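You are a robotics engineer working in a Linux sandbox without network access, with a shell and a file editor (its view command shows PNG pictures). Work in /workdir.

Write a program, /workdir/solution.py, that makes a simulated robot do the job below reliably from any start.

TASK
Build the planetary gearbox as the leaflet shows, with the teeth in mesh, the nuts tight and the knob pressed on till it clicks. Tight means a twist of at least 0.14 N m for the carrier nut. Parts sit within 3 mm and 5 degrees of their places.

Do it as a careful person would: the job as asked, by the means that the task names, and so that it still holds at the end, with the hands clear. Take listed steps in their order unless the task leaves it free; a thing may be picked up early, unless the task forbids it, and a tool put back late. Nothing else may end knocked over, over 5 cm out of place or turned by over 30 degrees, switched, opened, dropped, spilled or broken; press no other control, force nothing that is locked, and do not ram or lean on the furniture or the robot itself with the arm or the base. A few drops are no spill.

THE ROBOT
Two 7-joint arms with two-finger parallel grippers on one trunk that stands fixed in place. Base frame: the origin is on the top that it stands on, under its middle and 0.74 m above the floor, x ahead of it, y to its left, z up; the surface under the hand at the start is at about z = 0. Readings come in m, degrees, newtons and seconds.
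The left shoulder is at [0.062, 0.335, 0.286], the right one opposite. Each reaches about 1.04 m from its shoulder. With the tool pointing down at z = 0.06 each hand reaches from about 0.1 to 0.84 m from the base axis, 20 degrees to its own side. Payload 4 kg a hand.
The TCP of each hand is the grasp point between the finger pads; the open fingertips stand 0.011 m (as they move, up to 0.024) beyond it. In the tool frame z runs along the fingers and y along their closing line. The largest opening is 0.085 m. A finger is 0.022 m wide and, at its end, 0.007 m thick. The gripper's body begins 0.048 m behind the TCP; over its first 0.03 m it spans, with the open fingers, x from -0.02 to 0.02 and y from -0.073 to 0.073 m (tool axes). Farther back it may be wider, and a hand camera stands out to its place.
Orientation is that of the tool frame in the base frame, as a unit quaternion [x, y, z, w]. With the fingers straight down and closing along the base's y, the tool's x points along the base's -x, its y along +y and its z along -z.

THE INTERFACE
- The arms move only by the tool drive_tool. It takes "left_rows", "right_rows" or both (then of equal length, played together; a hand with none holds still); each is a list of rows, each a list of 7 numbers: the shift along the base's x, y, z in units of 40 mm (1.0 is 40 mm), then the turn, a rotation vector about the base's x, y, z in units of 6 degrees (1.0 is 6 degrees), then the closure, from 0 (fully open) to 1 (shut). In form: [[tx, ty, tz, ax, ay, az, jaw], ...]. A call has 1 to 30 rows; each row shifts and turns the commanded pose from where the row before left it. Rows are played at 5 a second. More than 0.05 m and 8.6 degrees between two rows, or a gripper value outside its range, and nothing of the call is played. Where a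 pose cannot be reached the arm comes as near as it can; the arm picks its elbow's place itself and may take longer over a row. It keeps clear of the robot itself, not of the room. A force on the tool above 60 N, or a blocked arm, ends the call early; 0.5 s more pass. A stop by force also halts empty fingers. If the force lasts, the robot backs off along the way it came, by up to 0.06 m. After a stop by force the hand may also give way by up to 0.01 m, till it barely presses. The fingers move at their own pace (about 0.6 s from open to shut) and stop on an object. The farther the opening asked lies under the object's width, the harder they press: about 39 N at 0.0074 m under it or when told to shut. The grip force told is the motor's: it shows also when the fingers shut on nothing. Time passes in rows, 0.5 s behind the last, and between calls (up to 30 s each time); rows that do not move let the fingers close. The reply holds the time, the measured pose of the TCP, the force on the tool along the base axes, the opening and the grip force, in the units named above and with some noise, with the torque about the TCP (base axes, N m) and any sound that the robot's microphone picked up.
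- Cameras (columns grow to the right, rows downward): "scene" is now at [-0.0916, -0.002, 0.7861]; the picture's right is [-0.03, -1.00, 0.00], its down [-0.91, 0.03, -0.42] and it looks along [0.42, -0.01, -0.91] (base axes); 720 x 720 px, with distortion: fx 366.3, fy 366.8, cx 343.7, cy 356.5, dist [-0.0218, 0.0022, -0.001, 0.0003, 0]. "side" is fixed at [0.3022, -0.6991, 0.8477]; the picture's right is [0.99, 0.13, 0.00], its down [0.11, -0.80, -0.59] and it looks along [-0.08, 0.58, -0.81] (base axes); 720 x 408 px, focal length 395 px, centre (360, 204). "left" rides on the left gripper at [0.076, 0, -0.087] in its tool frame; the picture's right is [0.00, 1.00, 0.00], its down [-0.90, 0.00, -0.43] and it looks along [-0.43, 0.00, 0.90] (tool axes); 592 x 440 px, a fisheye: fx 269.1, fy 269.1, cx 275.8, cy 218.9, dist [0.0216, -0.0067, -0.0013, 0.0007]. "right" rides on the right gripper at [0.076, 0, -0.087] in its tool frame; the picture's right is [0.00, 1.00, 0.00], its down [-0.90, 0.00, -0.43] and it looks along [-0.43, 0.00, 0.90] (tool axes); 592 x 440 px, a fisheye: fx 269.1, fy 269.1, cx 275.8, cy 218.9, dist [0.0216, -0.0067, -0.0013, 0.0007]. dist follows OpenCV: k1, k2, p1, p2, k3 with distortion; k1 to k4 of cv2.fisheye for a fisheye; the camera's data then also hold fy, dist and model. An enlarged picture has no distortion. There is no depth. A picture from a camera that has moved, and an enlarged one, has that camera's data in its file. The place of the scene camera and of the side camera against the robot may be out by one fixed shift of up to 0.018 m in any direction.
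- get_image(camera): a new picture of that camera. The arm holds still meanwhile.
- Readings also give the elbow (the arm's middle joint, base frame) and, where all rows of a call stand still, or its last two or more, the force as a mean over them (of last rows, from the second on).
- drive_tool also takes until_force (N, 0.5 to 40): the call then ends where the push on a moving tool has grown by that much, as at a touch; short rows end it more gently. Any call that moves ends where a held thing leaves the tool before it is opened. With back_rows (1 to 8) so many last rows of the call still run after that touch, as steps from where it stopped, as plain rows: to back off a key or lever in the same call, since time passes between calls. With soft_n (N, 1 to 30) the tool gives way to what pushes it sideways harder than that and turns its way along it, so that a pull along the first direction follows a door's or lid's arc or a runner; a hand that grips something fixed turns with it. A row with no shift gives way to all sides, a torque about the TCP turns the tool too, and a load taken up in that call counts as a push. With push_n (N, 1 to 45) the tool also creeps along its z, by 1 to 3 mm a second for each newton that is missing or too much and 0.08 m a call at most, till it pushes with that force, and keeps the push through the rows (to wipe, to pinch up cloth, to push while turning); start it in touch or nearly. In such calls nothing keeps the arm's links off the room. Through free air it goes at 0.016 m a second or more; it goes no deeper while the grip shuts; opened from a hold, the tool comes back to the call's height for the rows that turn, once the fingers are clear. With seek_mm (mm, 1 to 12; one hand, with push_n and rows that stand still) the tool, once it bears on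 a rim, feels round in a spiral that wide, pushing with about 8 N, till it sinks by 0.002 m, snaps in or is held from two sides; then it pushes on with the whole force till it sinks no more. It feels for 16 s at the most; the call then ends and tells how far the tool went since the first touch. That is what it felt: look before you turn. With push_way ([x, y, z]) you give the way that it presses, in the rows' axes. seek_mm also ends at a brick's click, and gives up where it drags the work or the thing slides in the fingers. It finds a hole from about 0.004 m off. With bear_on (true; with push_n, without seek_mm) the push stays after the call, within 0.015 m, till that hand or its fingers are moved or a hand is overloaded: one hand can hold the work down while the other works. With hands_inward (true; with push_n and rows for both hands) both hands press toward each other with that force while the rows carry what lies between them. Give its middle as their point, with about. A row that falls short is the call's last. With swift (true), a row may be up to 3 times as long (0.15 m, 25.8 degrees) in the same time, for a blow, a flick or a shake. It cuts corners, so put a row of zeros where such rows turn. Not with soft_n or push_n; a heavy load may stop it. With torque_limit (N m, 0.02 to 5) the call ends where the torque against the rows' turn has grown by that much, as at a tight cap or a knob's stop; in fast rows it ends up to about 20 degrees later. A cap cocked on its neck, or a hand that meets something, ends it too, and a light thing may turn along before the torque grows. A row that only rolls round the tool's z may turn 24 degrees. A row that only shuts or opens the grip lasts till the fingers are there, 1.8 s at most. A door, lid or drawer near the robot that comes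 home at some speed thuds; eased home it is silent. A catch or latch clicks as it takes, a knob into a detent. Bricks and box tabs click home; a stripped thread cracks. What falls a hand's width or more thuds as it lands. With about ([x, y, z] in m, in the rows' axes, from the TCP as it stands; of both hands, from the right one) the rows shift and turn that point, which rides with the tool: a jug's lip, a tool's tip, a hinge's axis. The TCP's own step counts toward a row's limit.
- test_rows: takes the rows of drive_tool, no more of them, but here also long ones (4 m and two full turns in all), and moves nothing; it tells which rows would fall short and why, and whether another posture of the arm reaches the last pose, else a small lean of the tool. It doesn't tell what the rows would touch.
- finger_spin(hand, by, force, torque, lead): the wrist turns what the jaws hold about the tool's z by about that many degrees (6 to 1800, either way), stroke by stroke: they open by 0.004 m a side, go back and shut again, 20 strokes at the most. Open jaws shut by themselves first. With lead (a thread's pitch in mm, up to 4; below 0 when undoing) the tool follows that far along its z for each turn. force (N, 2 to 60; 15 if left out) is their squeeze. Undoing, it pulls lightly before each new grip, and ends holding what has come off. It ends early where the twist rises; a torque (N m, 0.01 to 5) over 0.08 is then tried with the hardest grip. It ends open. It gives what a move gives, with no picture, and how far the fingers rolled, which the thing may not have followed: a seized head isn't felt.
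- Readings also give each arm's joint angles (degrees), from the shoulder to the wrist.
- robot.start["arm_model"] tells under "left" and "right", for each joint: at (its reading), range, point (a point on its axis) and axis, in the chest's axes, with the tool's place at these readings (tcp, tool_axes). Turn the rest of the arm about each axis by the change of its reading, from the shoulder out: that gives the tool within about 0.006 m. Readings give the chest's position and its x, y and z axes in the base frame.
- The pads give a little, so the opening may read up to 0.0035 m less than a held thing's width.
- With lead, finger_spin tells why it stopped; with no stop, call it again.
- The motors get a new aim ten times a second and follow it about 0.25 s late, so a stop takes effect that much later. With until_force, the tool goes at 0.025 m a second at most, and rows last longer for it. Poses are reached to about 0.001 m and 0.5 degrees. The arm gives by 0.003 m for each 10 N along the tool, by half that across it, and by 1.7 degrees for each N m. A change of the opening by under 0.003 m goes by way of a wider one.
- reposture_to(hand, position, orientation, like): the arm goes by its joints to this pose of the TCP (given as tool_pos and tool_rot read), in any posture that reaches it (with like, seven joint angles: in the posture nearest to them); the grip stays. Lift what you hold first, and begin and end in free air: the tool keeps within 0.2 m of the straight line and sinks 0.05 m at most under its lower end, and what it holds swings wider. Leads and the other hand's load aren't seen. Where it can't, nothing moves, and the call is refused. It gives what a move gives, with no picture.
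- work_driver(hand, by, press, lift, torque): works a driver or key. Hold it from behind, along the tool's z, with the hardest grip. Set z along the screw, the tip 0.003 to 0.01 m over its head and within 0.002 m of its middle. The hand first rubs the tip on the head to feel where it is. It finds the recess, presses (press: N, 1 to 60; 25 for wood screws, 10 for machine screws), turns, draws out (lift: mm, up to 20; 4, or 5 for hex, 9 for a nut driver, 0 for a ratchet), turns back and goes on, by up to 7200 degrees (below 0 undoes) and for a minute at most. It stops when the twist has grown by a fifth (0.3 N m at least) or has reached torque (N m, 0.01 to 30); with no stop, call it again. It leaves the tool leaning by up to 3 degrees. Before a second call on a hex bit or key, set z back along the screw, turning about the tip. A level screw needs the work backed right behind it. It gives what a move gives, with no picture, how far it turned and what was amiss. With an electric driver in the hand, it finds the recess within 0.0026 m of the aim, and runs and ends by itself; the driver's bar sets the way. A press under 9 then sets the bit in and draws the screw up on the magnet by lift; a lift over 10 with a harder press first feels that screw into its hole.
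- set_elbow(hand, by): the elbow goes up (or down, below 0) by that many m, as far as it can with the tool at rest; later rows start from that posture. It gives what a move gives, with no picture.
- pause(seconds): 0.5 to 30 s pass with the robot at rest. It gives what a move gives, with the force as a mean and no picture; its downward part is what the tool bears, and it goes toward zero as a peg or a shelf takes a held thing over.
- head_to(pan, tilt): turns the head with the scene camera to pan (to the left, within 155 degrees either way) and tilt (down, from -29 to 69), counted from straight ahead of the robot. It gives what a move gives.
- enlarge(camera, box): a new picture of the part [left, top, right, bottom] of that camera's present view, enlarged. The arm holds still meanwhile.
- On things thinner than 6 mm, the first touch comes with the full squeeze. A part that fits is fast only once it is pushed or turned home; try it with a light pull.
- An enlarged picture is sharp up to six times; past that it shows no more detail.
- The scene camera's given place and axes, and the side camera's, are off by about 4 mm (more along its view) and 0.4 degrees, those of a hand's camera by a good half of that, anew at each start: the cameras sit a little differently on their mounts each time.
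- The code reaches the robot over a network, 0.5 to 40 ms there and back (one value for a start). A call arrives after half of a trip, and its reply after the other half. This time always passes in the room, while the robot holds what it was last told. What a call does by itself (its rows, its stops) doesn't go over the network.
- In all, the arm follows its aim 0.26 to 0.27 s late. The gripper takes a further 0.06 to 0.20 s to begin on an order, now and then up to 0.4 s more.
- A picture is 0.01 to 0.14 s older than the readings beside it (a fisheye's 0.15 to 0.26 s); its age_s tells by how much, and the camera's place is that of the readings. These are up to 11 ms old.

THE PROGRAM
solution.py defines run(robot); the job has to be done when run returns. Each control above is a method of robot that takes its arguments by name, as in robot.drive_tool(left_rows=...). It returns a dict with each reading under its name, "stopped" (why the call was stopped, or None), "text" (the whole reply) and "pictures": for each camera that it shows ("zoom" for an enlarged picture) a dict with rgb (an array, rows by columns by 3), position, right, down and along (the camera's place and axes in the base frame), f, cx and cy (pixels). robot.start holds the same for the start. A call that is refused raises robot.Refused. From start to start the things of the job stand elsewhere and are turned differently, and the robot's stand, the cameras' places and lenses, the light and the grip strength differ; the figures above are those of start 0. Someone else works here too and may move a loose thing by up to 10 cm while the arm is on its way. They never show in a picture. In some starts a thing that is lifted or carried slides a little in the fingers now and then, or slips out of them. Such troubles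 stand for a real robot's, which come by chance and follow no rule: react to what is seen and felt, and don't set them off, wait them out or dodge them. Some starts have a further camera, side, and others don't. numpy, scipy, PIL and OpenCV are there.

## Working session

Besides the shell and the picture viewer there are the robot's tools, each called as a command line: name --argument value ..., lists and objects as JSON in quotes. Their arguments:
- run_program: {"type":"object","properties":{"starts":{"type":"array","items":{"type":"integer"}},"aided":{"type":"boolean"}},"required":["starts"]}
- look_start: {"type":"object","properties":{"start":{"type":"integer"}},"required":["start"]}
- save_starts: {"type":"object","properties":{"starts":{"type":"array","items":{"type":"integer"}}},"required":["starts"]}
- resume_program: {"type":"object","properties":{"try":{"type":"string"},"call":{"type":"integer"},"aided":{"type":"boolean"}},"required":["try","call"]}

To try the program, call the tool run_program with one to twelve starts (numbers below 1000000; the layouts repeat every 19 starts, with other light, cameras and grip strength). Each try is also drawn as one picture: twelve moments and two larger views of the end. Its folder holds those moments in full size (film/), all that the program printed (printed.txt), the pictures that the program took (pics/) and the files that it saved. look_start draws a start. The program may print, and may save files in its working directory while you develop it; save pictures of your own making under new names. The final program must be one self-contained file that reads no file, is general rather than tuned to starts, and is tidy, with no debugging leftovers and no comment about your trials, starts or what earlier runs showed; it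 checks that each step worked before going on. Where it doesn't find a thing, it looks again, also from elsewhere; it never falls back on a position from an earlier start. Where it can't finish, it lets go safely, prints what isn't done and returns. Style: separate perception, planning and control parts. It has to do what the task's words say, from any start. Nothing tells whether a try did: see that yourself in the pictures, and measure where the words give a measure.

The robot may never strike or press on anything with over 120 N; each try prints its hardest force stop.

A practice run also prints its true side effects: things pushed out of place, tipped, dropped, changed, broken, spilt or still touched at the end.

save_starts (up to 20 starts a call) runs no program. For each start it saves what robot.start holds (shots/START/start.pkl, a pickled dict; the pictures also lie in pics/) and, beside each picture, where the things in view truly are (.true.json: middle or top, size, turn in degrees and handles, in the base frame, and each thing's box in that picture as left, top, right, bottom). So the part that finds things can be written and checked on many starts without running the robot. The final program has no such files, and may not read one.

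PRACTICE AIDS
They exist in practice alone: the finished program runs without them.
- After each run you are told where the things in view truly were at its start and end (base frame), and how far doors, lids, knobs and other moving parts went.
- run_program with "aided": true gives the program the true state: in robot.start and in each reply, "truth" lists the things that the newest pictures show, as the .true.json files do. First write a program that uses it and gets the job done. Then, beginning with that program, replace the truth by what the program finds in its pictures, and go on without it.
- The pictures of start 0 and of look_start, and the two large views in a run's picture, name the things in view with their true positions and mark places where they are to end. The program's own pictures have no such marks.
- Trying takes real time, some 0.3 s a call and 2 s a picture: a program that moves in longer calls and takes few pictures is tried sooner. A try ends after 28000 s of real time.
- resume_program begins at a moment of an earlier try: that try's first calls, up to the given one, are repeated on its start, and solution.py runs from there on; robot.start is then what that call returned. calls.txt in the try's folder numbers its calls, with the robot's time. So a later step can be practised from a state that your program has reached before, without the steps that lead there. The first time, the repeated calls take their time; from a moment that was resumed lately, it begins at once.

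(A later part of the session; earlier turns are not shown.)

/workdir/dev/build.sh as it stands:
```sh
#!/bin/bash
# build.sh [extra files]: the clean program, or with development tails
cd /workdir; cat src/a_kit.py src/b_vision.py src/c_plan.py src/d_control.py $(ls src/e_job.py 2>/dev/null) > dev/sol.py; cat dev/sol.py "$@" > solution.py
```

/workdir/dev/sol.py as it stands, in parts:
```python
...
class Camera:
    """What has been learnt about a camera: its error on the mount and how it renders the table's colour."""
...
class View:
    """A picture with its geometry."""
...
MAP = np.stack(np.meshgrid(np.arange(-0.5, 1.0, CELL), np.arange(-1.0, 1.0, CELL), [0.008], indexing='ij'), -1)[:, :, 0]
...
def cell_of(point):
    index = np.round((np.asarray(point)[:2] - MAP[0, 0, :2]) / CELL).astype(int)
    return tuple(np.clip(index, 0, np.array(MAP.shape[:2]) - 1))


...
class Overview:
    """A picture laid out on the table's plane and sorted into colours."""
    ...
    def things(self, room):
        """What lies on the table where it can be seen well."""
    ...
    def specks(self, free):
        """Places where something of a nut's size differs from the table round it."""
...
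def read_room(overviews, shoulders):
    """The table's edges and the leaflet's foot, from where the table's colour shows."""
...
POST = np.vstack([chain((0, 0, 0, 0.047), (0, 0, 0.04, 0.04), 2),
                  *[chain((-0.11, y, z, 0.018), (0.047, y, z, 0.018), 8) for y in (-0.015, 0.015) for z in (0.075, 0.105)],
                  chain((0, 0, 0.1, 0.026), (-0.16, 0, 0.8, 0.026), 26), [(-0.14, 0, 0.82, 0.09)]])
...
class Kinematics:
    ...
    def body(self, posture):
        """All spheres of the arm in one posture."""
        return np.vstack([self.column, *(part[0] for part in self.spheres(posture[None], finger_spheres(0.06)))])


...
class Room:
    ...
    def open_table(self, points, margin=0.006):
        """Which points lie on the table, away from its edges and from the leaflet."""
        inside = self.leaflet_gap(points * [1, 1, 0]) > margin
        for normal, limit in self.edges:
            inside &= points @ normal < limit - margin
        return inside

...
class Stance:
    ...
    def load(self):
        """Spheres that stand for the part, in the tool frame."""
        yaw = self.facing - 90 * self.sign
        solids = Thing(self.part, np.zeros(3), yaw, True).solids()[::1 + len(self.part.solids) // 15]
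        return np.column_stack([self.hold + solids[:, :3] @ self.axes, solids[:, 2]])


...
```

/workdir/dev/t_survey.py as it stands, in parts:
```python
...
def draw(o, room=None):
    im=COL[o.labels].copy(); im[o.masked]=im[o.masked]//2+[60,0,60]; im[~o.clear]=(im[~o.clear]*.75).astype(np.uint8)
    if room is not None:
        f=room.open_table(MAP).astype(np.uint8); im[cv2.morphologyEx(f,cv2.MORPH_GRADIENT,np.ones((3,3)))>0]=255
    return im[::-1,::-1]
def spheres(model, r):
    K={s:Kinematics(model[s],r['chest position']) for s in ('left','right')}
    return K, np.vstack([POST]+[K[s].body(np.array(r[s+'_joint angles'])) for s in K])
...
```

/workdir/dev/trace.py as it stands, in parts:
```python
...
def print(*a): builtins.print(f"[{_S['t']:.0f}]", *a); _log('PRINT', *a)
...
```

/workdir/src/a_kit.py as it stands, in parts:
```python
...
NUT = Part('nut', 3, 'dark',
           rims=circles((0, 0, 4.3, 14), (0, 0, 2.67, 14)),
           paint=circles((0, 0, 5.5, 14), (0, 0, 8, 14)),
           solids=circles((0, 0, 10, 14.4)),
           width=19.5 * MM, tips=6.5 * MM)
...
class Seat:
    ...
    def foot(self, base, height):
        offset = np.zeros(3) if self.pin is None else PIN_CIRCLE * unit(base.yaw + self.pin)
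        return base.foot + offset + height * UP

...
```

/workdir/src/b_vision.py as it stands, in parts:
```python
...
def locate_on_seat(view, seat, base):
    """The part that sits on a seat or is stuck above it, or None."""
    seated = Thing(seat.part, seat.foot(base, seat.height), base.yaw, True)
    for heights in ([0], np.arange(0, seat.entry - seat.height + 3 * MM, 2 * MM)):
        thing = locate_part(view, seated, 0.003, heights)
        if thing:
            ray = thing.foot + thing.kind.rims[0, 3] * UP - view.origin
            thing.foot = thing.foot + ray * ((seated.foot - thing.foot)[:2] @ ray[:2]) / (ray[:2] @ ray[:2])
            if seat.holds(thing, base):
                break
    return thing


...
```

```bash
cd /workdir; sed -i 's/thing = locate_part(view, seated, 0.003, heights)/thing = locate_part(view, seated, 0.003, heights=heights)/' src/b_vision.py; cut -c1-260 runs/023_start23/log.txt | head -60; for s in 24 25 26 29 30; do echo == $s; grep -n -E 'SCENE|PRINT|REFUSED' runs/023_start$s/log.txt | cut -c1-330; done
```

```text
  #2 get_image {'camera': 'scene'}
  #3 t9.6 repost l n1 d[0.0, 0.0, 0.0] r0  p[298.5, 328.8, 603.7] w85.3 F[0.1, 0.6, -0.1] q[0, -15, 0, 65, 0, 110, 0]
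  #4 t17.1 repost r n1 d[0.0, 0.0, 0.0] r0  p[297.2, -328.9, 604.1] w85.1 F[-0.5, -0.5, 0.1] q[0, -15, 0, 65, 0, 110, 0]
  #6 get_image {'camera': 'left'}
  #8 get_image {'camera': 'right'}
  #10 get_image {'camera': 'scene'}
  SCENE bas(290,-96) rac(283,-305) bea(283,-393) bea(283,-349) bea(283,-305) bea(283,-261) bea(283,-217) sun(373,160) pla(178,320) pla(438,19) pla(442,263) car(428,-238)
  SCENE bas(290,-96) rac(283,-305) bea(283,-393) bea(283,-349) bea(283,-305) bea(283,-261) bea(283,-217) sun(373,160) pla(178,320) pla(438,19) pla(442,263) car(428,-238) rin(201,91) kno(490,-415) nut(268,-475) nut(315,-485)
  #12 get_image {'camera': 'scene'}
  SCENE bas(290,-96) rac(283,-305) bea(283,-393) bea(283,-349) bea(283,-305) bea(283,-261) bea(283,-217) sun(373,160) pla(178,320) pla(438,19) pla(442,263) car(428,-238) rin(201,91) kno(490,-415) nut(268,-475) nut(315,-485)
  #13 t25.9 repost l n1 d[0.0, 0.0, 0.0] r0  p[297.4, 329.0, 603.5] w85.3 F[-0.1, 0.1, 0.4] q[0, -15, 0, 65, 0, 110, 0]
  #15 get_image {'camera': 'left'}
  SCENE bas(290,-96) rac(283,-305) bea(283,-393) bea(283,-349) bea(283,-305) bea(283,-261) bea(283,-217) sun(373,160) pla(178,320) pla(438,19) pla(442,263) car(428,-238) rin(201,91)? kno(490,-415) nut(268,-475) nut(315,-485)
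  #17 get_image {'camera': 'scene'}
  SCENE bas(290,-96) rac(283,-305) bea(283,-393) bea(283,-349) bea(283,-305) bea(283,-261) bea(283,-217) sun(373,160) pla(178,320) pla(438,19) pla(442,263) car(428,-238) rin(201,91) kno(490,-415) nut(268,-475) nut(315,-485)
  #18 t30.4 repost l n1 d[0.0, 0.0, 0.0] r0  p[297.4, 329.0, 603.5] w85.3 F[0.2, 0.3, 0.2] q[0, -15, 0, 65, 0, 110, 0]
  #19 t33.1 repost r n1 d[0.0, 0.0, 0.0] r0  p[227.3, -160.9, 603.6] w85.1 F[-0.8, 0.1, 0.4] q[45, -15, 0, 65, 0, 110, 0]
  #21 get_image {'camera': 'right'}
  SCENE bas(290,-96) rac(283,-305) bea(283,-393) bea(283,-349) bea(283,-305) bea(283,-261) bea(283,-217) sun(373,160) pla(178,320) pla(438,19) pla(442,263) car(428,-238) rin(201,91) kno(490,-415) nut(268,-475) nut(315,-485)
  #23 get_image {'camera': 'scene'}
  SCENE bas(290,-96) rac(283,-305) bea(283,-393) bea(283,-349) bea(283,-305) bea(283,-261) bea(283,-217) sun(373,160) pla(178,320) pla(438,19) pla(442,263) car(428,-238) rin(201,91) kno(490,-415) nut(268,-475) nut(315,-485)
  #24 t39.5 repost r n1 d[0.0, 0.0, 0.0] r0  p[297.8, -329.1, 603.1] w85.1 F[-0.1, 1.1, 0.4] q[0, -15, 0, 65, 0, 110, 0]
  #25 t41.5 repost l n1 d[0.0, 0.0, 0.0] r0  p[264.7, 209.4, 603.7] w85.3 F[-0.9, 0.1, -0.3] q[28, -15, -1, 65, 0, 110, 0]
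  #27 get_image {'camera': 'left'}
  SCENE bas(290,-96) rac(283,-305) bea(283,-393) bea(283,-349) bea(283,-305) bea(283,-261) bea(283,-217) sun(373,160) pla(178,320) pla(438,19) pla(442,263) car(428,-238) rin(201,91) kno(490,-415) nut(268,-475) nut(315,-485)
  #29 get_image {'camera': 'scene'}
  SCENE bas(290,-96) rac(283,-305) bea(283,-393) bea(283,-349) bea(283,-305) bea(283,-261) bea(283,-217) sun(373,160) pla(178,320) pla(438,19) pla(442,263) car(428,-238) rin(201,91) kno(490,-415) nut(268,-475) nut(315,-485)
  #30 t47.1 repost l n1 d[0.0, 0.0, 0.0] r0  p[298.1, 328.9, 603.1] w85.3 F[0.1, 0.4, 0.0] q[0, -15, 0, 65, 0, 110, 0]
  #31 t49.8 repost r n1 d[0.0, 0.0, 0.0] r0  p[229.1, -496.9, 603.3] w85.1 F[-0.2, 0.3, 1.0] q[-43, -15, 1, 65, 0, 110, 0]
  #33 get_image {'camera': 'right'}
  SCENE bas(290,-96) rac(283,-305) bea(283,-393) bea(283,-349) bea(283,-305) bea(283,-261) bea(283,-217) sun(373,160) pla(178,320) pla(438,19) pla(442,263) car(428,-238) rin(201,91) kno(490,-415) nut(268,-475) nut(315,-485)
  #35 get_image {'camera': 'scene'}
  SCENE bas(290,-96) rac(283,-305) bea(283,-393) bea(283,-349) bea(283,-305) bea(283,-261) bea(283,-217) sun(373,160) pla(178,320) pla(438,19) pla(442,263) car(428,-238) rin(201,91) kno(490,-415) nut(268,-475) nut(315,-485)
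  #36 t56.0 repost r n1 d[0.0, 0.0, 0.0] r0  p[297.4, -328.8, 603.2] w85.1 F[0.3, -0.5, 0.3] q[0, -15, 0, 65, 0, 110, 0]
  #37 t56.8 repost l n1 d[0.0, 0.0, 0.0] r0  p[297.9, 328.6, 603.1] w85.3 F[-0.1, -0.2, 0.4] q[0, -15, 0, 65, 0, 110, 0]
  #39 get_image {'camera': 'left'}
  SCENE bas(290,-96) rac(283,-305) bea(283,-393) bea(283,-349) bea(283,-305) bea(283,-261) bea(283,-217) sun(373,160) pla(178,320) pla(438,19) pla(442,263) car(428,-238) rin(201,91)? kno(490,-415) nut(268,-475) nut(315,-485)
  #41 get_image {'camera': 'scene'}
  SCENE bas(290,-96) rac(283,-305) bea(283,-393) bea(283,-349) bea(283,-305) bea(283,-261) bea(283,-217) sun(373,160) pla(178,320) pla(438,19) pla(442,263) car(428,-238) rin(201,91) kno(490,-415) nut(268,-475) nut(315,-485)
  #42 t61.4 repost r n1 d[0.0, 0.0, 0.0] r0  p[297.4, -329.1, 603.2] w85.1 F[0.2, 0.0, 0.0] q[0, -15, 0, 65, 0, 110, 0]
  #44 get_image {'camera': 'right'}
  SCENE bas(290,-96) rac(283,-305) bea(283,-393) bea(283,-349) bea(283,-305) bea(283,-261) bea(283,-217) sun(373,160) pla(178,320) pla(438,19) pla(442,263) car(428,-238) rin(201,91) kno(490,-415) nut(268,-475) nut(315,-485)
  #46 get_image {'camera': 'scene'}
  SCENE bas(290,-96) rac(283,-305) bea(283,-393) bea(283,-349) bea(283,-305) bea(283,-261) bea(283,-217) sun(373,160) pla(178,320) pla(438,19) pla(442,263) car(428,-238) rin(201,91) kno(490,-415) nut(268,-475) nut(315,-485)
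PRINT Trying again: the left arm has no free way
  #48 get_image {'camera': 'scene'}
  #50 get_image {'camera': 'left'}
  #52 get_image {'camera': 'right'}
  #54 get_image {'camera': 'scene'}
  SCENE bas(290,-96) rac(283,-305) bea(283,-393) bea(283,-349) bea(283,-305) bea(283,-261) bea(283,-217) sun(373,160) pla(178,320) pla(438,19) pla(442,263) car(428,-238) rin(201,91)? kno(490,-415) nut(268,-475) nut(315,-485)
  SCENE bas(290,-96) rac(283,-305) bea(283,-393) bea(283,-349) bea(283,-305) bea(283,-261) bea(283,-217) sun(373,160) pla(178,320) pla(438,19) pla(442,263) car(428,-238) rin(201,91) kno(490,-415) nut(268,-475) nut(315,-485)
  #56 get_image {'camera': 'scene'}
  SCENE bas(290,-96) rac(283,-305) bea(283,-393) bea(283,-349) bea(283,-305) bea(283,-261) bea(283,-217) sun(373,160) pla(178,320) pla(438,19) pla(442,263) car(428,-238) rin(201,91) kno(490,-415) nut(268,-475) nut(315,-485)
  #57 t74.9 repost l n1 d[0.0, 0.0, 0.0] r0  p[297.9, 328.6, 603.1] w85.3 F[-0.2, 1.3, 0.6] q[0, -15, 0, 65, 0, 110, 0]
  #59 get_image {'camera': 'left'}
  SCENE bas(290,-96) rac(283,-305) bea(283,-393) bea(283,-349) bea(283,-305) bea(283,-261) bea(283,-217) sun(373,160) pla(178,320) pla(438,19) pla(442,263) car(428,-238) rin(201,91)? kno(490,-415) nut(268,-475) nut(315,-485)
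  #61 get_image {'camera': 'scene'}
  SCENE bas(290,-96) rac(283,-305) bea(283,-393) bea(283,-349) bea(283,-305) bea(283,-261) bea(283,-217) sun(373,160) pla(178,320) pla(438,19) pla(442,263) car(428,-238) rin(201,91) kno(490,-415) nut(268,-475) nut(315,-485)
  #62 t79.3 repost l n1 d[0.0, 0.0, 0.0] r0  p[297.9, 328.6, 603.1] w85.3 F[0.1, 0.1, 0.1] q[0, -15, 0, 65, 0, 110, 0]
  #63 t82.0 repost r n1 d[0.0, 0.0, 0.0] r0  p[226.9, -161.4, 603.8] w85.1 F[-0.5, 0.1, 1.0] q[45, -15, 0, 65, 0, 110, 0]
== 24
7:  SCENE bas(347,199) rac(237,-9) bea(188,-82) bea(213,-46) bea(237,-9) bea(261,28) bea(286,64) rin(199,390) sun(479,74) pla(77,442) pla(374,647) pla(428,465) car(372,42) kno(471,331) nut(360,-85) nut(460,-23) nut(478,-198)
8:  SCENE bas(347,199) rac(237,-9) bea(188,-82) bea(213,-46) bea(237,-9) bea(261,28) bea(286,64) rin(199,390) sun(479,74) pla(77,442) pla(374,647) pla(428,465) car(372,42) kno(471,331) nut(360,-85) nut(460,-23) nut(478,-198)
10:  SCENE bas(347,199) rac(237,-9) bea(188,-82) bea(213,-46) bea(237,-9) bea(261,28) bea(286,64) rin(199,390) sun(479,74) pla(77,442) pla(374,647) pla(428,465) car(372,42) kno(471,331) nut(360,-85) nut(460,-23) nut(478,-198)
13:  SCENE bas(347,199) rac(237,-9) bea(188,-82) bea(213,-46) bea(237,-9) bea(261,28) bea(286,64) rin(199,390) sun(479,74) pla(77,442) pla(374,647) pla(428,465) car(372,42) kno(471,331) nut(360,-85) nut(460,-23) nut(478,-198)
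== 25
7:  SCENE bas(276,145) rac(123,-41) bea(61,-103) bea(92,-72) bea(123,-41) bea(154,-10) bea(185,21) rin(343,339) sun(414,214) pla(356,17) pla(476,425) pla(476,255) car(264,-47) kno(302,-203) nut(85,-180) nut(148,175)
8:  SCENE bas(276,145) rac(123,-41) bea(61,-103) bea(92,-72) bea(123,-41) bea(154,-10) bea(185,21) rin(343,339) sun(414,214) pla(356,17) pla(476,425) pla(476,255) car(264,-47) kno(302,-203) nut(85,-180) nut(148,175)
10:  SCENE bas(276,145) rac(123,-41) bea(61,-103) bea(92,-72) bea(123,-41) bea(154,-10) bea(185,21) rin(343,339) sun(414,214) pla(356,17) pla(476,425) pla(476,255) car(264,-47) kno(302,-203) nut(85,-180) nut(148,175)
13:  SCENE bas(276,145) rac(123,-41) bea(61,-103) bea(92,-72) bea(123,-41) bea(154,-10) bea(185,21) rin(343,339) sun(414,214) pla(356,17) pla(476,425) pla(476,255) car(264,-47) kno(302,-203) nut(85,-180) nut(148,175)
15:  SCENE bas(276,145) rac(123,-41) bea(61,-103) bea(92,-72) bea(123,-41) bea(154,-10) bea(185,21) rin(343,339) sun(414,214) pla(356,17) pla(476,425) pla(476,255) car(264,-47) kno(302,-203) nut(85,-180) nut(148,175)
19:  SCENE bas(276,145) rac(123,-41) bea(61,-103) bea(92,-72) bea(123,-41) bea(154,-10) bea(185,21) rin(343,339) sun(414,214) pla(356,17) pla(476,425) pla(476,255) car(264,-47) kno(302,-203) nut(85,-180) nut(148,175)
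21:  SCENE bas(276,145) rac(123,-41) bea(61,-103) bea(92,-72) bea(123,-41) bea(154,-10) bea(185,21) rin(343,339) sun(414,214) pla(356,17) pla(476,425) pla(476,255) car(264,-47) kno(302,-203) nut(85,-180) nut(148,175)
25:  SCENE bas(276,145) rac(123,-41) bea(61,-103) bea(92,-72) bea(123,-41) bea(154,-10) bea(185,21) rin(343,339) sun(414,214) pla(356,17) pla(476,425) pla(476,255) car(264,-47) kno(302,-203) nut(85,-180) nut(148,175) nut(-105,72)
27:  SCENE bas(276,145) rac(123,-41) bea(61,-103) bea(92,-72) bea(123,-41) bea(154,-10) bea(185,21) rin(343,339) sun(414,214) pla(356,17) pla(476,425) pla(476,255) car(264,-47) kno(302,-203) nut(85,-180) nut(148,175) nut(-105,72)
30:  SCENE bas(276,145) rac(123,-41) bea(61,-103) bea(92,-72) bea(123,-41) bea(154,-10) bea(185,21) rin(343,339) sun(414,214) pla(356,17) pla(476,425) pla(476,255) car(264,-47) kno(302,-203) nut(85,-180) nut(148,175) nut(-105,72)
== 26
7:  SCENE bas(282,207) rac(281,-42) bea(276,-130) bea(278,-86) bea(281,-42) bea(284,2) bea(286,46) rin(229,431) sun(352,410) pla(419,156) pla(459,398) car(441,51) kno(377,-58) nut(220,57) nut(373,87) nut(480,-103)
8:  SCENE bas(282,207) rac(281,-42) bea(276,-130) bea(278,-86) bea(281,-42) bea(284,2) bea(286,46) rin(229,431) sun(352,410) pla(419,156) pla(459,398) car(441,51) kno(377,-58) nut(220,57) nut(373,87) nut(480,-103)
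10:  SCENE bas(282,207) rac(281,-42) bea(276,-130) bea(278,-86) bea(281,-42) bea(284,2) bea(286,46) rin(229,431) sun(352,410) pla(419,156) pla(459,398) car(441,51) kno(377,-58) nut(220,57) nut(373,87) nut(480,-103)
13:  SCENE bas(282,207) rac(281,-42) bea(276,-130) bea(278,-86) bea(281,-42) bea(284,2) bea(286,46) rin(229,431) sun(352,410) pla(419,156) pla(459,398) car(441,51) kno(377,-58) nut(220,57) nut(373,87)? nut(480,-103) pla(123,560)
15:  SCENE bas(282,207) rac(281,-42) bea(276,-130) bea(278,-86) bea(281,-42) bea(284,2) bea(286,46) rin(229,431) sun(352,410) pla(419,156) pla(459,398) car(441,51) kno(377,-58) nut(220,57) nut(373,87) nut(480,-103) pla(123,560)
18:  SCENE bas(282,207) rac(281,-42) bea(276,-130) bea(278,-86) bea(281,-42) bea(284,2) bea(286,46) rin(229,431) sun(352,410) pla(419,156) pla(459,398) car(441,51) kno(377,-58) nut(220,57) nut(373,87) nut(480,-103) pla(123,560)
51:  SCENE bas(282,208) rac(281,-42) bea(276,-130) bea(278,-86) bea(281,-42) bea(284,2) bea(286,46) sun(352,410) pla(419,156) pla(459,398) car(441,51) kno(377,-58) nut(220,57) nut(373,87) nut(480,-103) pla(123,560) rin(400,-190)
== 29
7:  SCENE bas(280,144) rac(282,-87) bea(256,-171) bea(269,-129) bea(282,-87) bea(295,-45) bea(308,-3) rin(256,437) sun(391,310) pla(399,432) pla(462,248) car(446,40) kno(187,-251) nut(388,-123) nut(453,-123) nut(485,187)
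8:  SCENE bas(280,144) rac(282,-87) bea(256,-171) bea(269,-129) bea(282,-87) bea(295,-45) bea(308,-3) rin(256,437) sun(391,310) pla(399,432) pla(462,248) car(446,40) kno(187,-251) nut(388,-123) nut(453,-123) nut(485,187) pla(105,180)
10:  SCENE bas(280,144) rac(282,-87) bea(256,-171) bea(269,-129) bea(282,-87) bea(295,-45) bea(308,-3) rin(256,437) sun(391,310) pla(399,432) pla(462,248) car(446,40) kno(187,-251) nut(388,-123) nut(453,-123) nut(485,187) pla(105,180)
13:  SCENE bas(280,144) rac(282,-87) bea(256,-171) bea(269,-129) bea(282,-87) bea(295,-45) bea(308,-3) rin(256,437) sun(391,310) pla(399,432) pla(462,248) car(446,40) kno(187,-251) nut(388,-123) nut(453,-123) nut(485,187) pla(105,180)
31:PRINT Trying again: the ring gear needs another grasp
34:  SCENE bas(282,141) rac(282,-87) bea(256,-171) bea(269,-129) bea(282,-87) bea(295,-45) bea(308,-3) rin(256,433) sun(391,310) pla(399,432) pla(462,248) car(446,40) kno(187,-251) nut(388,-123) nut(453,-123) nut(485,187) pla(105,180)
68:  SCENE bas(282,141) rac(282,-87) bea(256,-171) bea(269,-129) bea(282,-87) bea(295,-45) bea(308,-3) sun(391,310) pla(399,432) pla(462,248) car(446,40) kno(187,-251) nut(388,-123) nut(453,-123) nut(485,187) pla(105,180) rin(400,-220)
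== 30
7:  SCENE bas(322,206) rac(327,-5) bea(344,-91) bea(335,-48) bea(327,-5) bea(319,38) bea(310,81) rin(229,448) sun(142,228) pla(371,380) pla(462,290) pla(520,505) car(473,97) kno(417,-8) nut(225,-133) nut(400,-80)
8:  SCENE bas(322,206) rac(327,-5) bea(344,-91) bea(335,-48) bea(327,-5) bea(319,38) bea(310,81) rin(229,448) sun(142,228) pla(371,380) pla(462,290) pla(520,505) car(473,97) kno(417,-8) nut(225,-133)? nut(400,-80)
10:  SCENE bas(322,206) rac(327,-5) bea(344,-91) bea(335,-48) bea(327,-5) bea(319,38) bea(310,81) rin(229,448) sun(142,228) pla(371,380) pla(462,290) pla(520,505) car(473,97) kno(417,-8) nut(225,-133) nut(400,-80) nut(73,110)
13:  SCENE bas(322,206) rac(327,-5) bea(344,-91) bea(335,-48) bea(327,-5) bea(319,38) bea(310,81) rin(229,448) sun(142,228) pla(371,380) pla(462,290) pla(520,505) car(473,97) kno(417,-8) nut(225,-133) nut(400,-80) nut(73,110)
46:  SCENE bas(320,204) rac(327,-5) bea(344,-91) bea(335,-48) bea(327,-5) bea(319,38) bea(310,81) sun(142,228) pla(371,380) pla(462,290) pla(520,505) car(473,97) kno(417,-8) nut(225,-133) nut(400,-80) nut(73,110) rin(460,-160)
```

```bash
cd /workdir; cut -c1-260 runs/023_start32/log.txt | head -90; ls runs/023_start32 runs/023_start32/film
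```

```text
  #2 get_image {'camera': 'scene'}
  #3 t9.8 repost l n1 d[0.0, 0.0, 0.0] r0  p[297.4, 330.3, 603.7] w85.4 F[0.1, -0.3, -0.6] q[0, -15, 0, 65, 0, 110, 0]
  #4 t17.4 repost r n1 d[0.0, 0.0, 0.0] r0  p[297.4, -327.0, 603.8] w85.2 F[0.6, -0.2, 0.2] q[0, -15, 0, 65, 0, 110, 0]
  #6 get_image {'camera': 'left'}
  #8 get_image {'camera': 'right'}
  #10 get_image {'camera': 'scene'}
  SCENE bas(237,76) rac(262,-180) bea(256,-268) bea(259,-224) bea(262,-180) bea(265,-136) bea(268,-92) rin(298,306) sun(275,433) pla(121,251) pla(167,380) pla(424,221) car(397,5) kno(328,-289) nut(413,-145) nut(448,-280)
  SCENE bas(237,76) rac(262,-180) bea(256,-268) bea(259,-224) bea(262,-180) bea(265,-136) bea(268,-92) rin(298,306) sun(275,433) pla(121,251) pla(167,380) pla(424,221) car(397,5) kno(328,-289) nut(413,-145) nut(448,-280) nut(53,-200)
  #12 get_image {'camera': 'scene'}
  SCENE bas(237,76) rac(262,-180) bea(256,-268) bea(259,-224) bea(262,-180) bea(265,-136) bea(268,-92) rin(298,306) sun(275,433) pla(121,251) pla(167,380) pla(424,221) car(397,5) kno(328,-289) nut(413,-145) nut(448,-280) nut(53,-200)
== ring gear in the rim t24.7
  #14 get_image {'camera': 'scene'}
  SCENE bas(237,76) rac(262,-180) bea(256,-268) bea(259,-224) bea(262,-180) bea(265,-136) bea(268,-92) rin(298,306) sun(275,433) pla(121,251) pla(167,380) pla(424,221) car(397,5) kno(328,-289) nut(413,-145) nut(448,-280) nut(53,-200)
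 hover nut right f-34 t0 s1 c1.6 at [237.0, 76.0, 0.0]
  #15 t31.0 repost r n1 d[0.0, 0.0, 0.0] r0  p[414.4, -98.7, 382.4] w85.2 F[-1.1, 0.1, -0.7] q[31, 15, -2, 75, 0, 90, -50]
  #16 t34.3 repost r n1 d[0.0, 0.0, 0.0] r0  p[236.5, 75.8, 115.2] w85.2 F[0.0, 0.1, -0.3] q[67, 31, 1, 103, -1, 45, -99]
  #18 enlarge {'camera': 'right', 'box': [134, 41, 417, 312]}
 hover nut right f66 t0 s1 c1.0 at [237.0, 76.0, 0.0]
  #19 t41.1 repost r n1 d[0.0, 0.0, 0.0] r0  p[236.8, 76.0, 115.5] w85.2 F[0.5, 0.3, 1.2] q[65, 31, -2, 103, 2, 46, -1]
  #21 enlarge {'camera': 'right', 'box': [132, 43, 411, 312]}
 hover nut right f166 t0 s1 c1.6 at [237.0, 76.0, 0.0]
  #22 t48.0 repost r n1 d[0.0, 0.0, 0.0] r0  p[237.1, 76.0, 115.8] w85.2 F[-0.4, 0.3, -0.6] q[64, 31, -3, 103, 2, 45, 98]
  #24 enlarge {'camera': 'right', 'box': [133, 50, 403, 308]}
  BASE 1 ((12, 6, 3),) ([237.23, 76.46], 11.14, 'moved', [0.23, 0.46], 0.14) 
  BASE 3 ((8, 4, 2, 1.5),) ([238.58, 75.49], 11.14, 'moved', [1.35, -0.97], 0.0) ('cam', [0.05, 1.57, -4.37, 2.03, -0.19, -0.09])
  #25 t51.4 drive_ r n3 d[0.0, 0.0, 0.0] r0.0  p[237.1, 76.0, 115.8] w27.1 F[-0.11, 0.0, 0.08] 
 hover ring gear right f420 t0 s1 c1.0 at [298.0, 306.0, 0.0]
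  #26 t57.3 repost r n1 d[0.0, 0.0, 0.0] r0  p[348.4, 277.0, 115.2] w27.1 F[-0.4, 0.3, 0.1] q[64, 60, 0, 42, 0, 78, -4]
  #28 enlarge {'camera': 'right', 'box': [101, 80, 319, 292]}
  FIT ring span 0.022 guess [298.0, 306.1, 0.0] -> ([1.1, -3.66, -0.06], 'yaw', 0.0, 'lean', [0.0, -0.0, 0.0]) 0.63 0.1s
    TRUE [0.0, -4.1] z [0.0, 15.0] tilt 0 yaw 89.0
  #29 t59.8 drive_ r n4 d[0.6, -3.8, -35.0] r0.0  p[349.8, 272.4, 79.9] w27.1 F[-0.6, 0.0, -0.2] 
  #30 t63.0 drive_ r n13 d[0.0, 0.0, -50.0] r0.0 {'until_force': 8} p[349.1, 272.6, 30.6] w27.1 F[0.9, -0.6, 0.0] 
  #31 t64.5 drive_ r n3 d[0.0, 0.0, 0.0] r0.0  p[349.0, 272.6, 30.9] w14.7 F[0.01, -0.13, 0.43] 
  #32 t66.3 drive_ r n6 d[0.0, 0.0, 15.0] r0.0  p[349.3, 272.8, 46.6] w14.7 F[0.1, -0.1, -0.9] 
  #33 t68.7 drive_ r n9 d[0.0, 0.0, 70.0] r0.0  p[349.9, 273.1, 115.8] w0.2 F[-0.4, 0.4, 0.4] 
PRINT Trying again: the ring gear slipped out of the fingers
== ring gear in the rim t68.7
  #35 get_image {'camera': 'scene'}
  SCENE bas(239,75) rac(262,-180) bea(256,-268) bea(259,-224) bea(262,-180) bea(265,-136) bea(268,-92) sun(275,433) pla(121,251) pla(167,380) pla(424,221) car(397,5) kno(328,-289) nut(413,-145) nut(448,-280) nut(53,-200) rin(331,292)
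  #36 t72.3 drive_ r n3 d[0.0, 0.0, 0.0] r0.0  p[349.9, 273.0, 115.4] w26.9 F[-0.16, -0.04, 0.08] 
 hover ring gear right f75 t0 s-1 c1.0 at [331.0, 292.0, 0.0]
  #37 t73.5 repost r n1 d[0.0, 0.0, 0.0] r0  p[274.9, 306.6, 115.8] w26.9 F[-0.7, 0.8, 0.5] q[71, 60, 0, 43, 1, 77, 3]
  #39 enlarge {'camera': 'right', 'box': [231, 81, 448, 292]}
  FIT ring span 0.022 guess [330.9, 291.5, 0.0] -> ([1.03, -3.37, -0.21], 'yaw', -0.0, 'lean', [0.0, 0.0, 0.0]) 0.65 0.1s
    TRUE [0.1, -3.5] z [0.0, 15.0] tilt 0 yaw 91.0
  #40 t76.0 drive_ r n4 d[0.6, -3.5, -34.8] r0.0  p[275.3, 303.5, 80.0] w26.9 F[0.0, -0.2, 0.4] 
  #41 t79.2 drive_ r n13 d[0.0, 0.0, -50.0] r0.0 {'until_force': 8} p[275.0, 303.5, 30.6] w26.9 F[-0.5, 0.4, 0.0] 
  #42 t80.5 drive_ r n3 d[0.0, 0.0, 0.0] r0.0  p[275.1, 303.6, 30.9] w14.6 F[-0.2, 0.1, 0.3] 
  #43 t82.3 drive_ r n6 d[0.0, 0.0, 15.0] r0.0  p[274.7, 303.7, 45.5] w14.6 F[-0.4, -0.3, -0.4] 
  #44 t84.6 drive_ r n9 d[0.0, 0.0, 69.9] r0.0  p[274.9, 302.9, 115.5] w14.6 F[1.0, -0.1, -1.1] 
 hover ring gear right f401 t0 s-1 c1.2 at [239.0, 75.0, 14.0]
  #45 t87.8 repost r n1 d[0.0, 0.0, 0.0] r0  p[200.2, 119.9, 115.1] w14.6 F[-0.5, 0.4, -1.0] q[72, 34, 0, 98, 1, 48, -32]
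  #47 enlarge {'camera': 'right', 'box': [208, 51, 469, 307]}
  BASE 1 () ([238.7, 75.91], 191.26, 'moved', [0.12, 0.42], 0.12) 
  #49 enlarge {'camera': 'right', 'box': [243, 114, 500, 353]}
  FIT ring span 0.005 guess [239.2, 76.1, 84.6] -> ([1.08, 0.17, -0.96], 'yaw', 0.0, 'lean', [-0.2, 0.2, -0.0]) 0.71 0.1s
    TRUE [0.8, -0.1] z [-0.6, 14.4] tilt 0 yaw 58.0
  #50 t91.9 drive_ r n6 d[-1.6, 0.1, -61.1] r0.0  p[198.7, 118.5, 53.6] w14.6 F[0.0, -0.4, -0.5] 
  #51 t93.4 drive_ r n5 d[0.0, 0.0, -9.0] r0.0 {'until_force': 4} p[198.4, 119.2, 44.7] w14.6 F[0.2, -0.3, -0.3] 
  #52 t95.0 drive_ r n3 d[0.0, 0.0, 0.0] r0.0  p[198.4, 119.1, 44.6] w20.2 F[0.05, 0.03, 0.07] 
 hover ring gear right f401 t0 s-1 c1.2 at [239.0, 76.0, 14.0]
  #53 t97.2 drive_ r n8 d[0.0, 0.0, 64.0] r0.0  p[198.4, 119.9, 110.0] w20.2 F[-0.3, -0.1, 0.6] 
  #54 t98.0 repost r n1 d[0.0, 0.0, 0.0] r0  p[200.6, 120.2, 115.1] w20.2 F[0.2, 0.3, 0.3] q[72, 34, -1, 97, 1, 48, -32]
  #56 enlarge {'camera': 'right', 'box': [208, 51, 469, 307]}
  BASE 1 () ([238.57, 75.94], 191.2, 'moved', [-0.13, 0.03], -0.06) 
  #58 enlarge {'camera': 'right', 'box': [250, 105, 445, 293]}
Traceback (most recent call last):
  File "solution.py", line 1748, in run
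    try: _run0(robot)
         ~~~~~^^^^^^^
  File "solution.py", line 1671, in run
    Job(robot).run()
    ~~~~~~~~~~~~~~^^
  File "solution.py", line 1321, in run
    self.retry(self.build, seat)
    ~~~~~~~~~~^^^^^^^^^^^^^^^^^^
  File "solution.py", line 1329, in retry
    return step(*arguments)
  File "solution.py", line 1737, in g
    x = f(self, *a, **k)
  File "solution.py", line 1563, in build
    thing = self.inspect(seat)
  File "solution.py", line 1662, in inspect
    thing = locate_on_seat(self.eyes.close_up(arm, np.vstack(bulk), 0.01), seat, self.scene.base)
  File "solution.py", line 623, in locate_on_seat
    thing = locate_part(view, seated, 0.003, heights)
TypeError: locate_part() takes 3 positional arguments but 4 were given

runs/023_start32:
arg_0024_base.pkl
arg_0028_ring.pkl
arg_0039_ring.pkl
arg_0049_ring.pkl
calls.txt
film
film.png
fit_0024_base.jpg
fit_0028_ring.jpg
fit_0039_ring.jpg
fit_0049_ring.jpg
log.txt
pics
printed.txt
solution.py

runs/023_start32/film:
00_0s.png
01_10s.png
02_17s.png
03_25s.png
04_34s.png
05_48s.png
06_57s.png
07_69s.png
08_76s.png
09_88s.png
10_93s.png
11_100s.png
```

```bash
cd /workdir; ls runs/023_start23/pics | head -40; cat dev/sheet.py dev/ld.py dev/t_survey.py dev/t_plan.py; cat runs/023_start23/printed.txt | head -30
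```

```text
000_left.json
000_left.png
000_right.json
000_right.png
000_scene.json
000_scene.png
000_side.json
000_side.png
002_scene.json
002_scene.png
008_left.json
008_left.png
010_right.json
010_right.png
012_scene.json
012_scene.png
014_scene.json
014_scene.png
017_left.json
017_left.png
019_scene.json
019_scene.png
024_right.json
024_right.png
026_scene.json
026_scene.png
031_left.json
031_left.png
033_scene.json
033_scene.png
038_right.json
038_right.png
040_scene.json
040_scene.png
045_left.json
045_left.png
047_scene.json
047_scene.png
050_right.json
050_right.png
import sys, cv2, numpy as np, glob
def sheet(ims, out, cols=3, size=480):
    t=[]
    for i in ims:
        s=size/max(i.shape[:2]); i=cv2.resize(i,None,fx=s,fy=s,interpolation=cv2.INTER_AREA)
        c=np.zeros((size,size,3),np.uint8); c[:i.shape[0],:i.shape[1]]=i[:size,:size]; t.append(c)
    while len(t)%cols: t.append(np.zeros_like(t[0]))
    cv2.imwrite(out,np.vstack([np.hstack(t[k:k+cols]) for k in range(0,len(t),cols)]))
if __name__=='__main__':
    cols,size=int(sys.argv[1]),int(sys.argv[2]); f=sys.argv[3:]
    ims=[]
    for x in f:
        i=cv2.imread(x); cv2.putText(i,x.split('/')[-1][:-4],(5,25),0,.8,(0,255,255),2); ims.append(i)
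    sheet(ims,'/workdir/pics/s.png',cols,size)
import pickle, sys, glob
exec(open('/workdir/dev/sol.py').read())
np.set_printoptions(suppress=True, linewidth=200, precision=2)
KINDS = {p.name: p for p in PARTS}
def mkview(v, cam=None):
    pic, err, tab = v
    pic = dict(pic); pic['rgb'] = cv2.imdecode(pic['rgb'], 1)
    if cam is None:
        cam = Camera(); cam.error = err.copy(); cam.table = tab
    return View(pic, cam)
def mkthing(t):
    return t and Thing(KINDS.get(t[0], t[0]), t[1].copy(), t[2], True, t[3])
def load(f): return pickle.load(open(f, 'rb'))
def samples(pattern='/workdir/runs/022_*/arg_*.pkl'):
    for f in sorted(glob.glob(pattern)):
        if f.endswith('base.pkl'): continue
        v, g, span, k, x, *tr = load(f)
        yield f, mkview(v), mkthing(g), span, k, mkthing(x), (tr or [None])[0]
import sys, pickle, json, glob, time; sys.path.insert(0,'/workdir/dev')
from sol import *
NAMES={'gearbox base':'base','ring gear':RING,'ball bearing':BEARING,'sun gear':SUN,'planet gear':PLANET,'planet carrier':CARRIER,'carrier nut':NUT,'drive knob':KNOB}
def nm(k): return k if isinstance(k,str) else k.name
def truth_of(n):
    T={}
    for f in glob.glob(f'/workdir/shots/{n}/pics/*.true.json'):
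        for t in json.load(open(f))['things']: T[(t['name'],tuple(np.round(t['centre'],3)))]=t
    return list(T.values())
def report(things, T):
    s=''
    for t in things:
        if t.kind=='rack':
            b=[x for x in T if x['name']=='ball bearing']; c=np.mean([x['centre'] for x in b],0); s+=f" rack {level_distance(c,t.foot)*1000:.0f}/{nearest(t.yaw-b[0]['yaw'],0,180):.0f}"; continue
        c=[x for x in T if NAMES.get(x['name'])==t.kind]; x=min(c,key=lambda x:level_distance(x['centre'],t.foot)); d=level_distance(x['centre'],t.foot)*1000
        s+=f" {nm(t.kind)[:4]} {d:.0f}" if d<35 else f" FALSE-{nm(t.kind)}{np.round(t.foot[:2],2)}"
        if t.kind=='base': s+=f"/{nearest(t.yaw-x['yaw'],0,90):.0f}"
        if t.kind is CARRIER: s+=f"/{nearest(t.yaw-x['yaw']-90,0,120):.0f}"
    return s
COL=np.array([[120,170,130],[200,200,200],[200,80,40],[0,230,230],[0,130,255],[0,0,220],[0,140,0],[20,20,20],[90,0,90]],np.uint8)
def draw(o, room=None):
    im=COL[o.labels].copy(); im[o.masked]=im[o.masked]//2+[60,0,60]; im[~o.clear]=(im[~o.clear]*.75).astype(np.uint8)
    if room is not None:
        f=room.open_table(MAP).astype(np.uint8); im[cv2.morphologyEx(f,cv2.MORPH_GRADIENT,np.ones((3,3)))>0]=255
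    return im[::-1,::-1]
def spheres(model, r):
    K={s:Kinematics(model[s],r['chest position']) for s in ('left','right')}
    return K, np.vstack([POST]+[K[s].body(np.array(r[s+'_joint angles'])) for s in K])
if __name__=='__main__':
    ims=[]
    for n in (4,5,9):
        P=pickle.load(open(f'/workdir/runs/018_start{n}/survey.pkl','rb')); K,S=spheres(P['model'],P['reply']); T=truth_of(n)
        t=time.time(); O=[Overview(View(P[c],Camera()),S) for c in ('scene','left','right')]
        room=read_room(O,np.array([k.foot for k in K.values()])); print(n,[(round(heading_of(a)),round(float(b),3)) for a,b in room.edges],len(room.walls),room.leaflet and (np.round(room.leaflet[0],3),round(heading_of(room.leaflet[1]),1),round(room.leaflet[2],3)))
        for o in O: print('  ',report(o.things(room),T)); ims.append(draw(o,room))
        print(time.time()-t)
    cv2.imwrite('/workdir/pics/s.png',np.vstack([np.hstack(ims[k:k+3]) for k in (0,3,6)]))
from t_survey import *
class FA:
    def __init__(s, side, K, q): s.side, s.kinematics, s.posture, s.parked = side, K, np.array(q), False
def world(n):
    r=pickle.load(open(f'/workdir/shots/{n}/start.pkl','rb')); K,S=spheres(r['arm_model'],r); T=truth_of(n)
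    sc=Scene(); sc.room=read_room([Overview(View(r['pictures'][c],Camera()),S) for c in ('scene','left','right')],np.array([k.foot for k in K.values()]))
    for t in T:
        k=NAMES[t['name']]; f=np.array([*t['centre'][:2],t['foot_top_z'][0]])
        if k=='base': sc.base=Thing(k,f,t['yaw']+90,True)
        else: sc.loose.append(Thing(k,f,t['yaw']+90))
    b=sc.lying(BEARING); sc.rack=Thing('rack',np.mean([x.foot for x in b],0)*[1,1,0],b[0].yaw-90)
    arms={s:FA(s,K[s],r[s+'_joint angles']) for s in K}
    return sc,arms,Planner(arms,sc)
def dry(n, verbose=True):
    sc,arms,pl=world(n); tot=[0]; out=[]
    def travel(arm,goal,extra):
        r=next(pl.routes(arm.side,goal,extra),None)
        if r is None: out.append('NOROUTE'); arm.posture=goal; return
        if len(r)>1: out.append(f'v{len(r)-1}')
        for q in r: tot[0]+=.7+abs(q-arm.posture).max()/20; arm.posture=q
        arm.parked=False
    def park(arm):
        if not arm.parked: travel(arm,pl.parking(arm.side),finger_spheres(.085)); arm.parked=True
    def hover(st,foot,load):
        arm=arms[st.side]; park(pl.other(st.side)); q,ok=arm.kinematics.solve(st.position(over(foot))[None],st.axes[None]); assert ok[0]
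        e=finger_spheres(st.part.width); travel(arm,q[0],np.vstack([e,st.load()]) if load else e)
    for a in arms.values(): park(a)
    t=time.time()
    for seat in LEAFLET:
        for k in range(3):
            try: thing,g,awk=pl.fetch(sc.lying(seat.part),seat)
            except Setback as e: out.append(f'FAIL {seat.name} {[np.round(t.foot[:2],2) for t in sc.lying(seat.part)]}'); g=None; break
            out.append(f"| {seat.part.name[:3]} {g.side[0]}{g.cost:.0f}"+(f" t{g.tilt} @{thing.foot[0]:.2f},{thing.foot[1]:.2f}" if awk else '')); hover(g,thing.foot,False); sc.loose.remove(thing)
            if not awk: break
            c,foot,st=pl.spots(g,thing,seat)[0]; hover(st,foot,True); sc.loose.append(Thing(seat.part,foot,st.facing-90*st.sign,True)); out.append(f'->{foot[0]:.2f},{foot[1]:.2f}')
        if g is None: continue
        st=pl.insertions(g.side,seat,(g.sign,))[0]
        if st.cost>3: out.append(f'i{st.cost:.0f}')
        hover(st,seat.foot(sc.base,0),True); sc.built.append(seat)
    print(n,' '.join(out),f'travel {tot[0]:.0f}s cpu {time.time()-t:.0f}s',flush=True)
if __name__=='__main__':
    for n in map(int,sys.argv[1:]): dry(n)
[64] Trying again: the left arm has no free way
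[112] Trying again: the left arm has no free way
[161] Trying again: the left arm has no free way
[209] Trying again: the left arm has no free way
[257] Trying again: the left arm has no free way
[306] Trying again: the left arm has no free way
[355] Trying again: the left arm has no free way
[405] Giving up: the left arm has no free way. Not done: ring gear in the rim, bearing on the stub, bearing on pin 1, bearing on pin 2, bearing on pin 3, sun gear on its bearing, planet gear on pin 1, planet gear on pin 2, planet gear on pin 3, carrier on the pins, nut on pin 1, nut on pin 2, nut on pin 3, bearing in the carrier, knob on the shaft
wall 448 cpu 115 MB 340
```

```bash
cd /workdir/runs/023_start23/pics; python3 /workdir/dev/sheet.py 3 600 010_right.png 012_scene.png 024_right.png 038_right.png 031_left.png 000_side.png
```

```text
(no output)
```

View /workdir/pics/s.png

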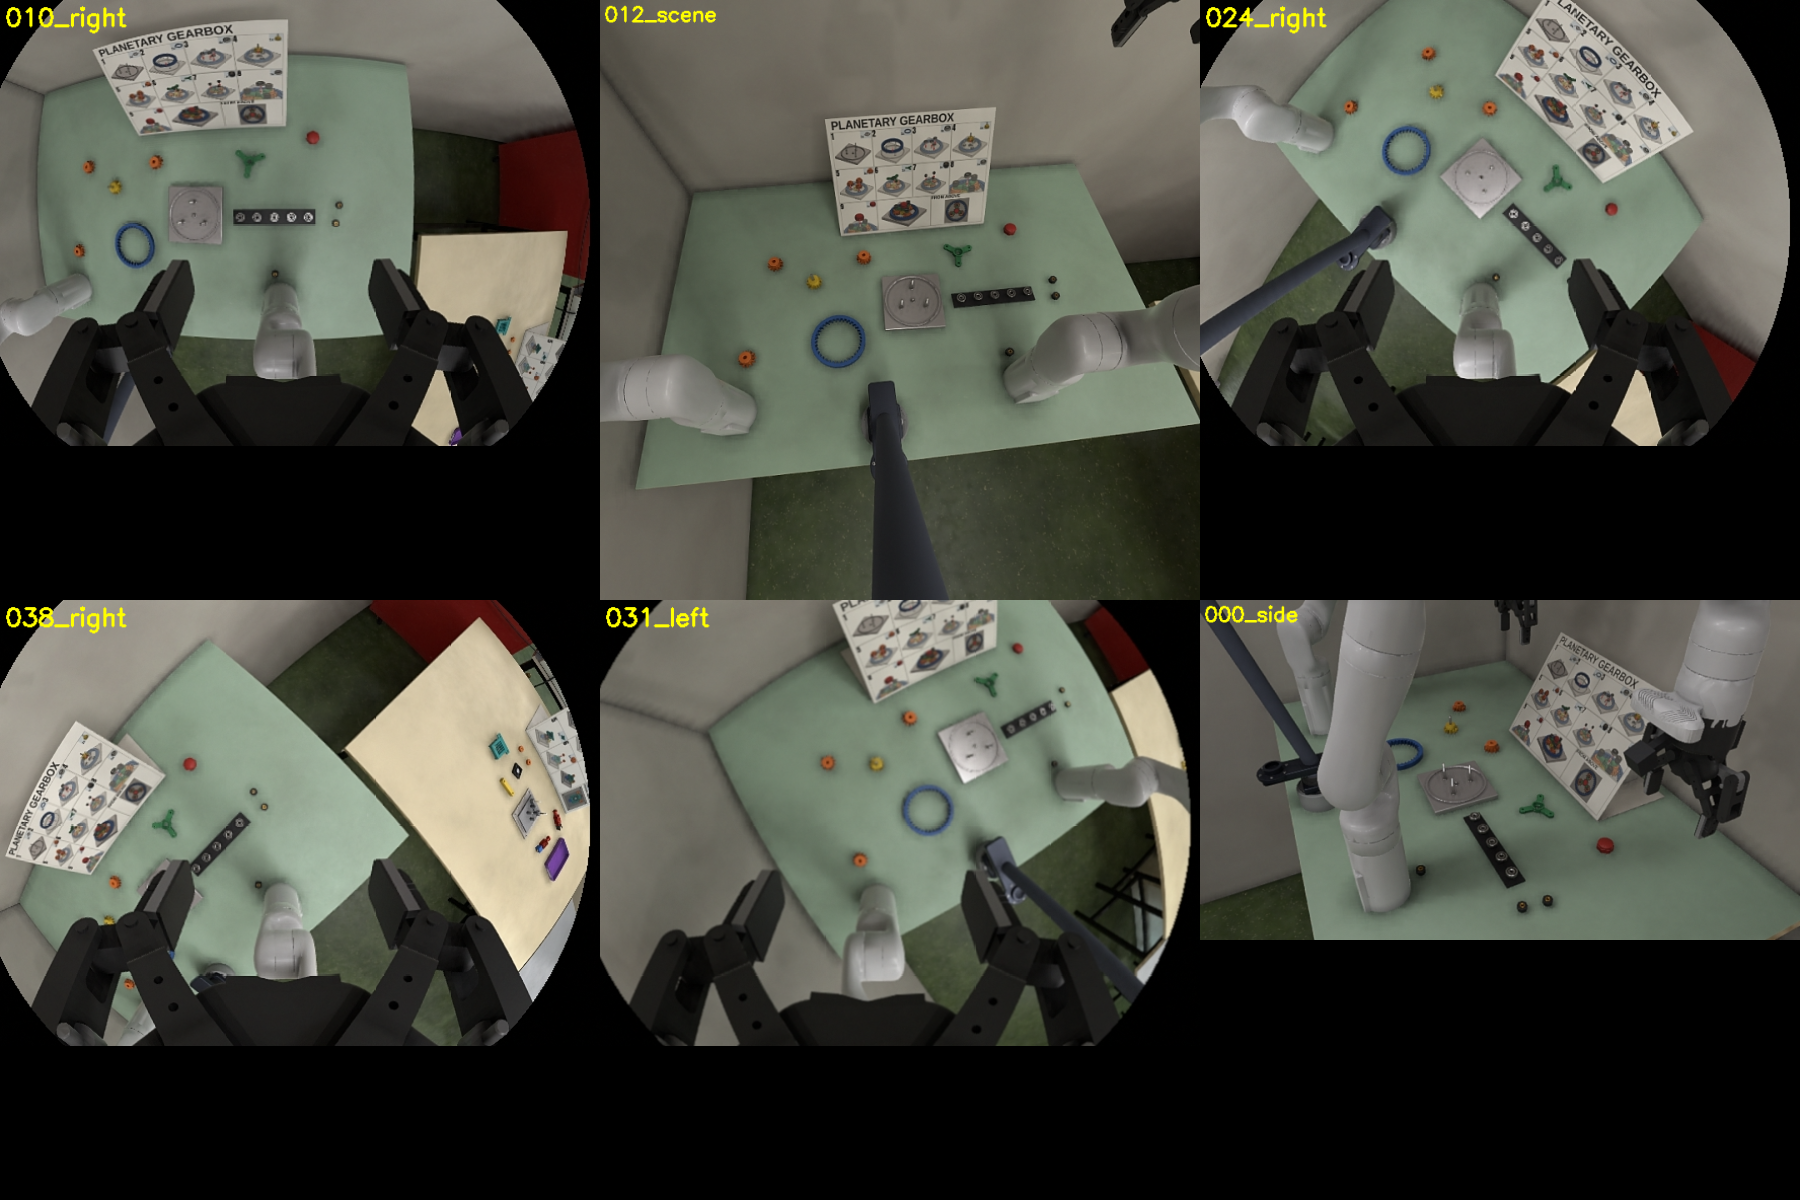

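```bash
cd /workdir; dev/build.sh dev/trace.py; cat > dev/t_nut.py <<'E'
from t_survey import *
def pic(f):
    p=json.load(open(f+'.json')); p['rgb']=cv2.imread(f+'.png')[...,::-1].copy(); return p
if __name__=='__main__':
    r=pickle.load(open('/workdir/shots/4/start.pkl','rb')); K,_=spheres(r['arm_model'],r)
    D='/workdir/runs/023_start23/pics/'
    P=lambda a: np.array([a,-15,0,65,0,110,0.])
    O=[]
    for f,l,rr in (('008_left',0,0),('010_right',0,0),('012_scene',0,0),('024_right',0,45),('026_scene',0,45),('031_left',28,0),('038_right',0,-43),('040_scene',0,-43)):
        S=np.vstack([POST,K['left'].body(P(l)),K['right'].body(P(rr))])
        O.append(Overview(View(pic(D+f),Camera()),S))
    room=read_room(O[:3],np.array([k.foot for k in K.values()]))
    ims=[]
    c=cell_of([.133,-.316])
    for o in O:
        print(o.clear[c], o.masked[c], [np.round(t.foot[:2],3).tolist() for t in o.things(room) if t.kind is NUT], [np.round(s[:2],3).tolist() for s in o.specks(room.open_table(MAP))])
        sl=np.s_[c[0]-40:c[0]+40,c[1]-40:c[1]+40]
        a=draw(o,room)[::-1,::-1][sl]; b=np.repeat((np.clip(np.nan_to_num(o.contrast[sl]),0,1)*255).astype(np.uint8)[...,None],3,-1)
        ims.append(cv2.resize(np.vstack([a,b]),None,fx=2.5,fy=2.5,interpolation=0))
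    cv2.imwrite('/workdir/pics/s.png',np.hstack(ims))
E
cd dev; python3 t_nut.py
```

```text
False False [] [[0.223, -0.16], [0.268, -0.463], [0.315, -0.47]]
False False [[0.268, -0.475], [0.315, -0.485]] [[0.268, -0.475], [0.27, -0.415], [0.298, -0.413], [0.315, -0.485]]
False False [[0.265, -0.49], [0.313, -0.498]] [[0.13, -0.328], [0.265, -0.49], [0.313, -0.498]]
False False [] [[0.135, -0.315], [0.298, -0.215]]
False False [[0.265, -0.49], [0.313, -0.498]] [[0.13, -0.328], [0.265, -0.49], [0.313, -0.498]]
False False [[0.27, -0.465], [0.318, -0.475]] [[0.27, -0.465], [0.318, -0.475]]
False False [[0.268, -0.475], [0.315, -0.483]] [[0.268, -0.475], [0.315, -0.483]]
False False [[0.265, -0.49], [0.313, -0.498]] [[0.13, -0.328], [0.265, -0.49], [0.313, -0.498]]
```

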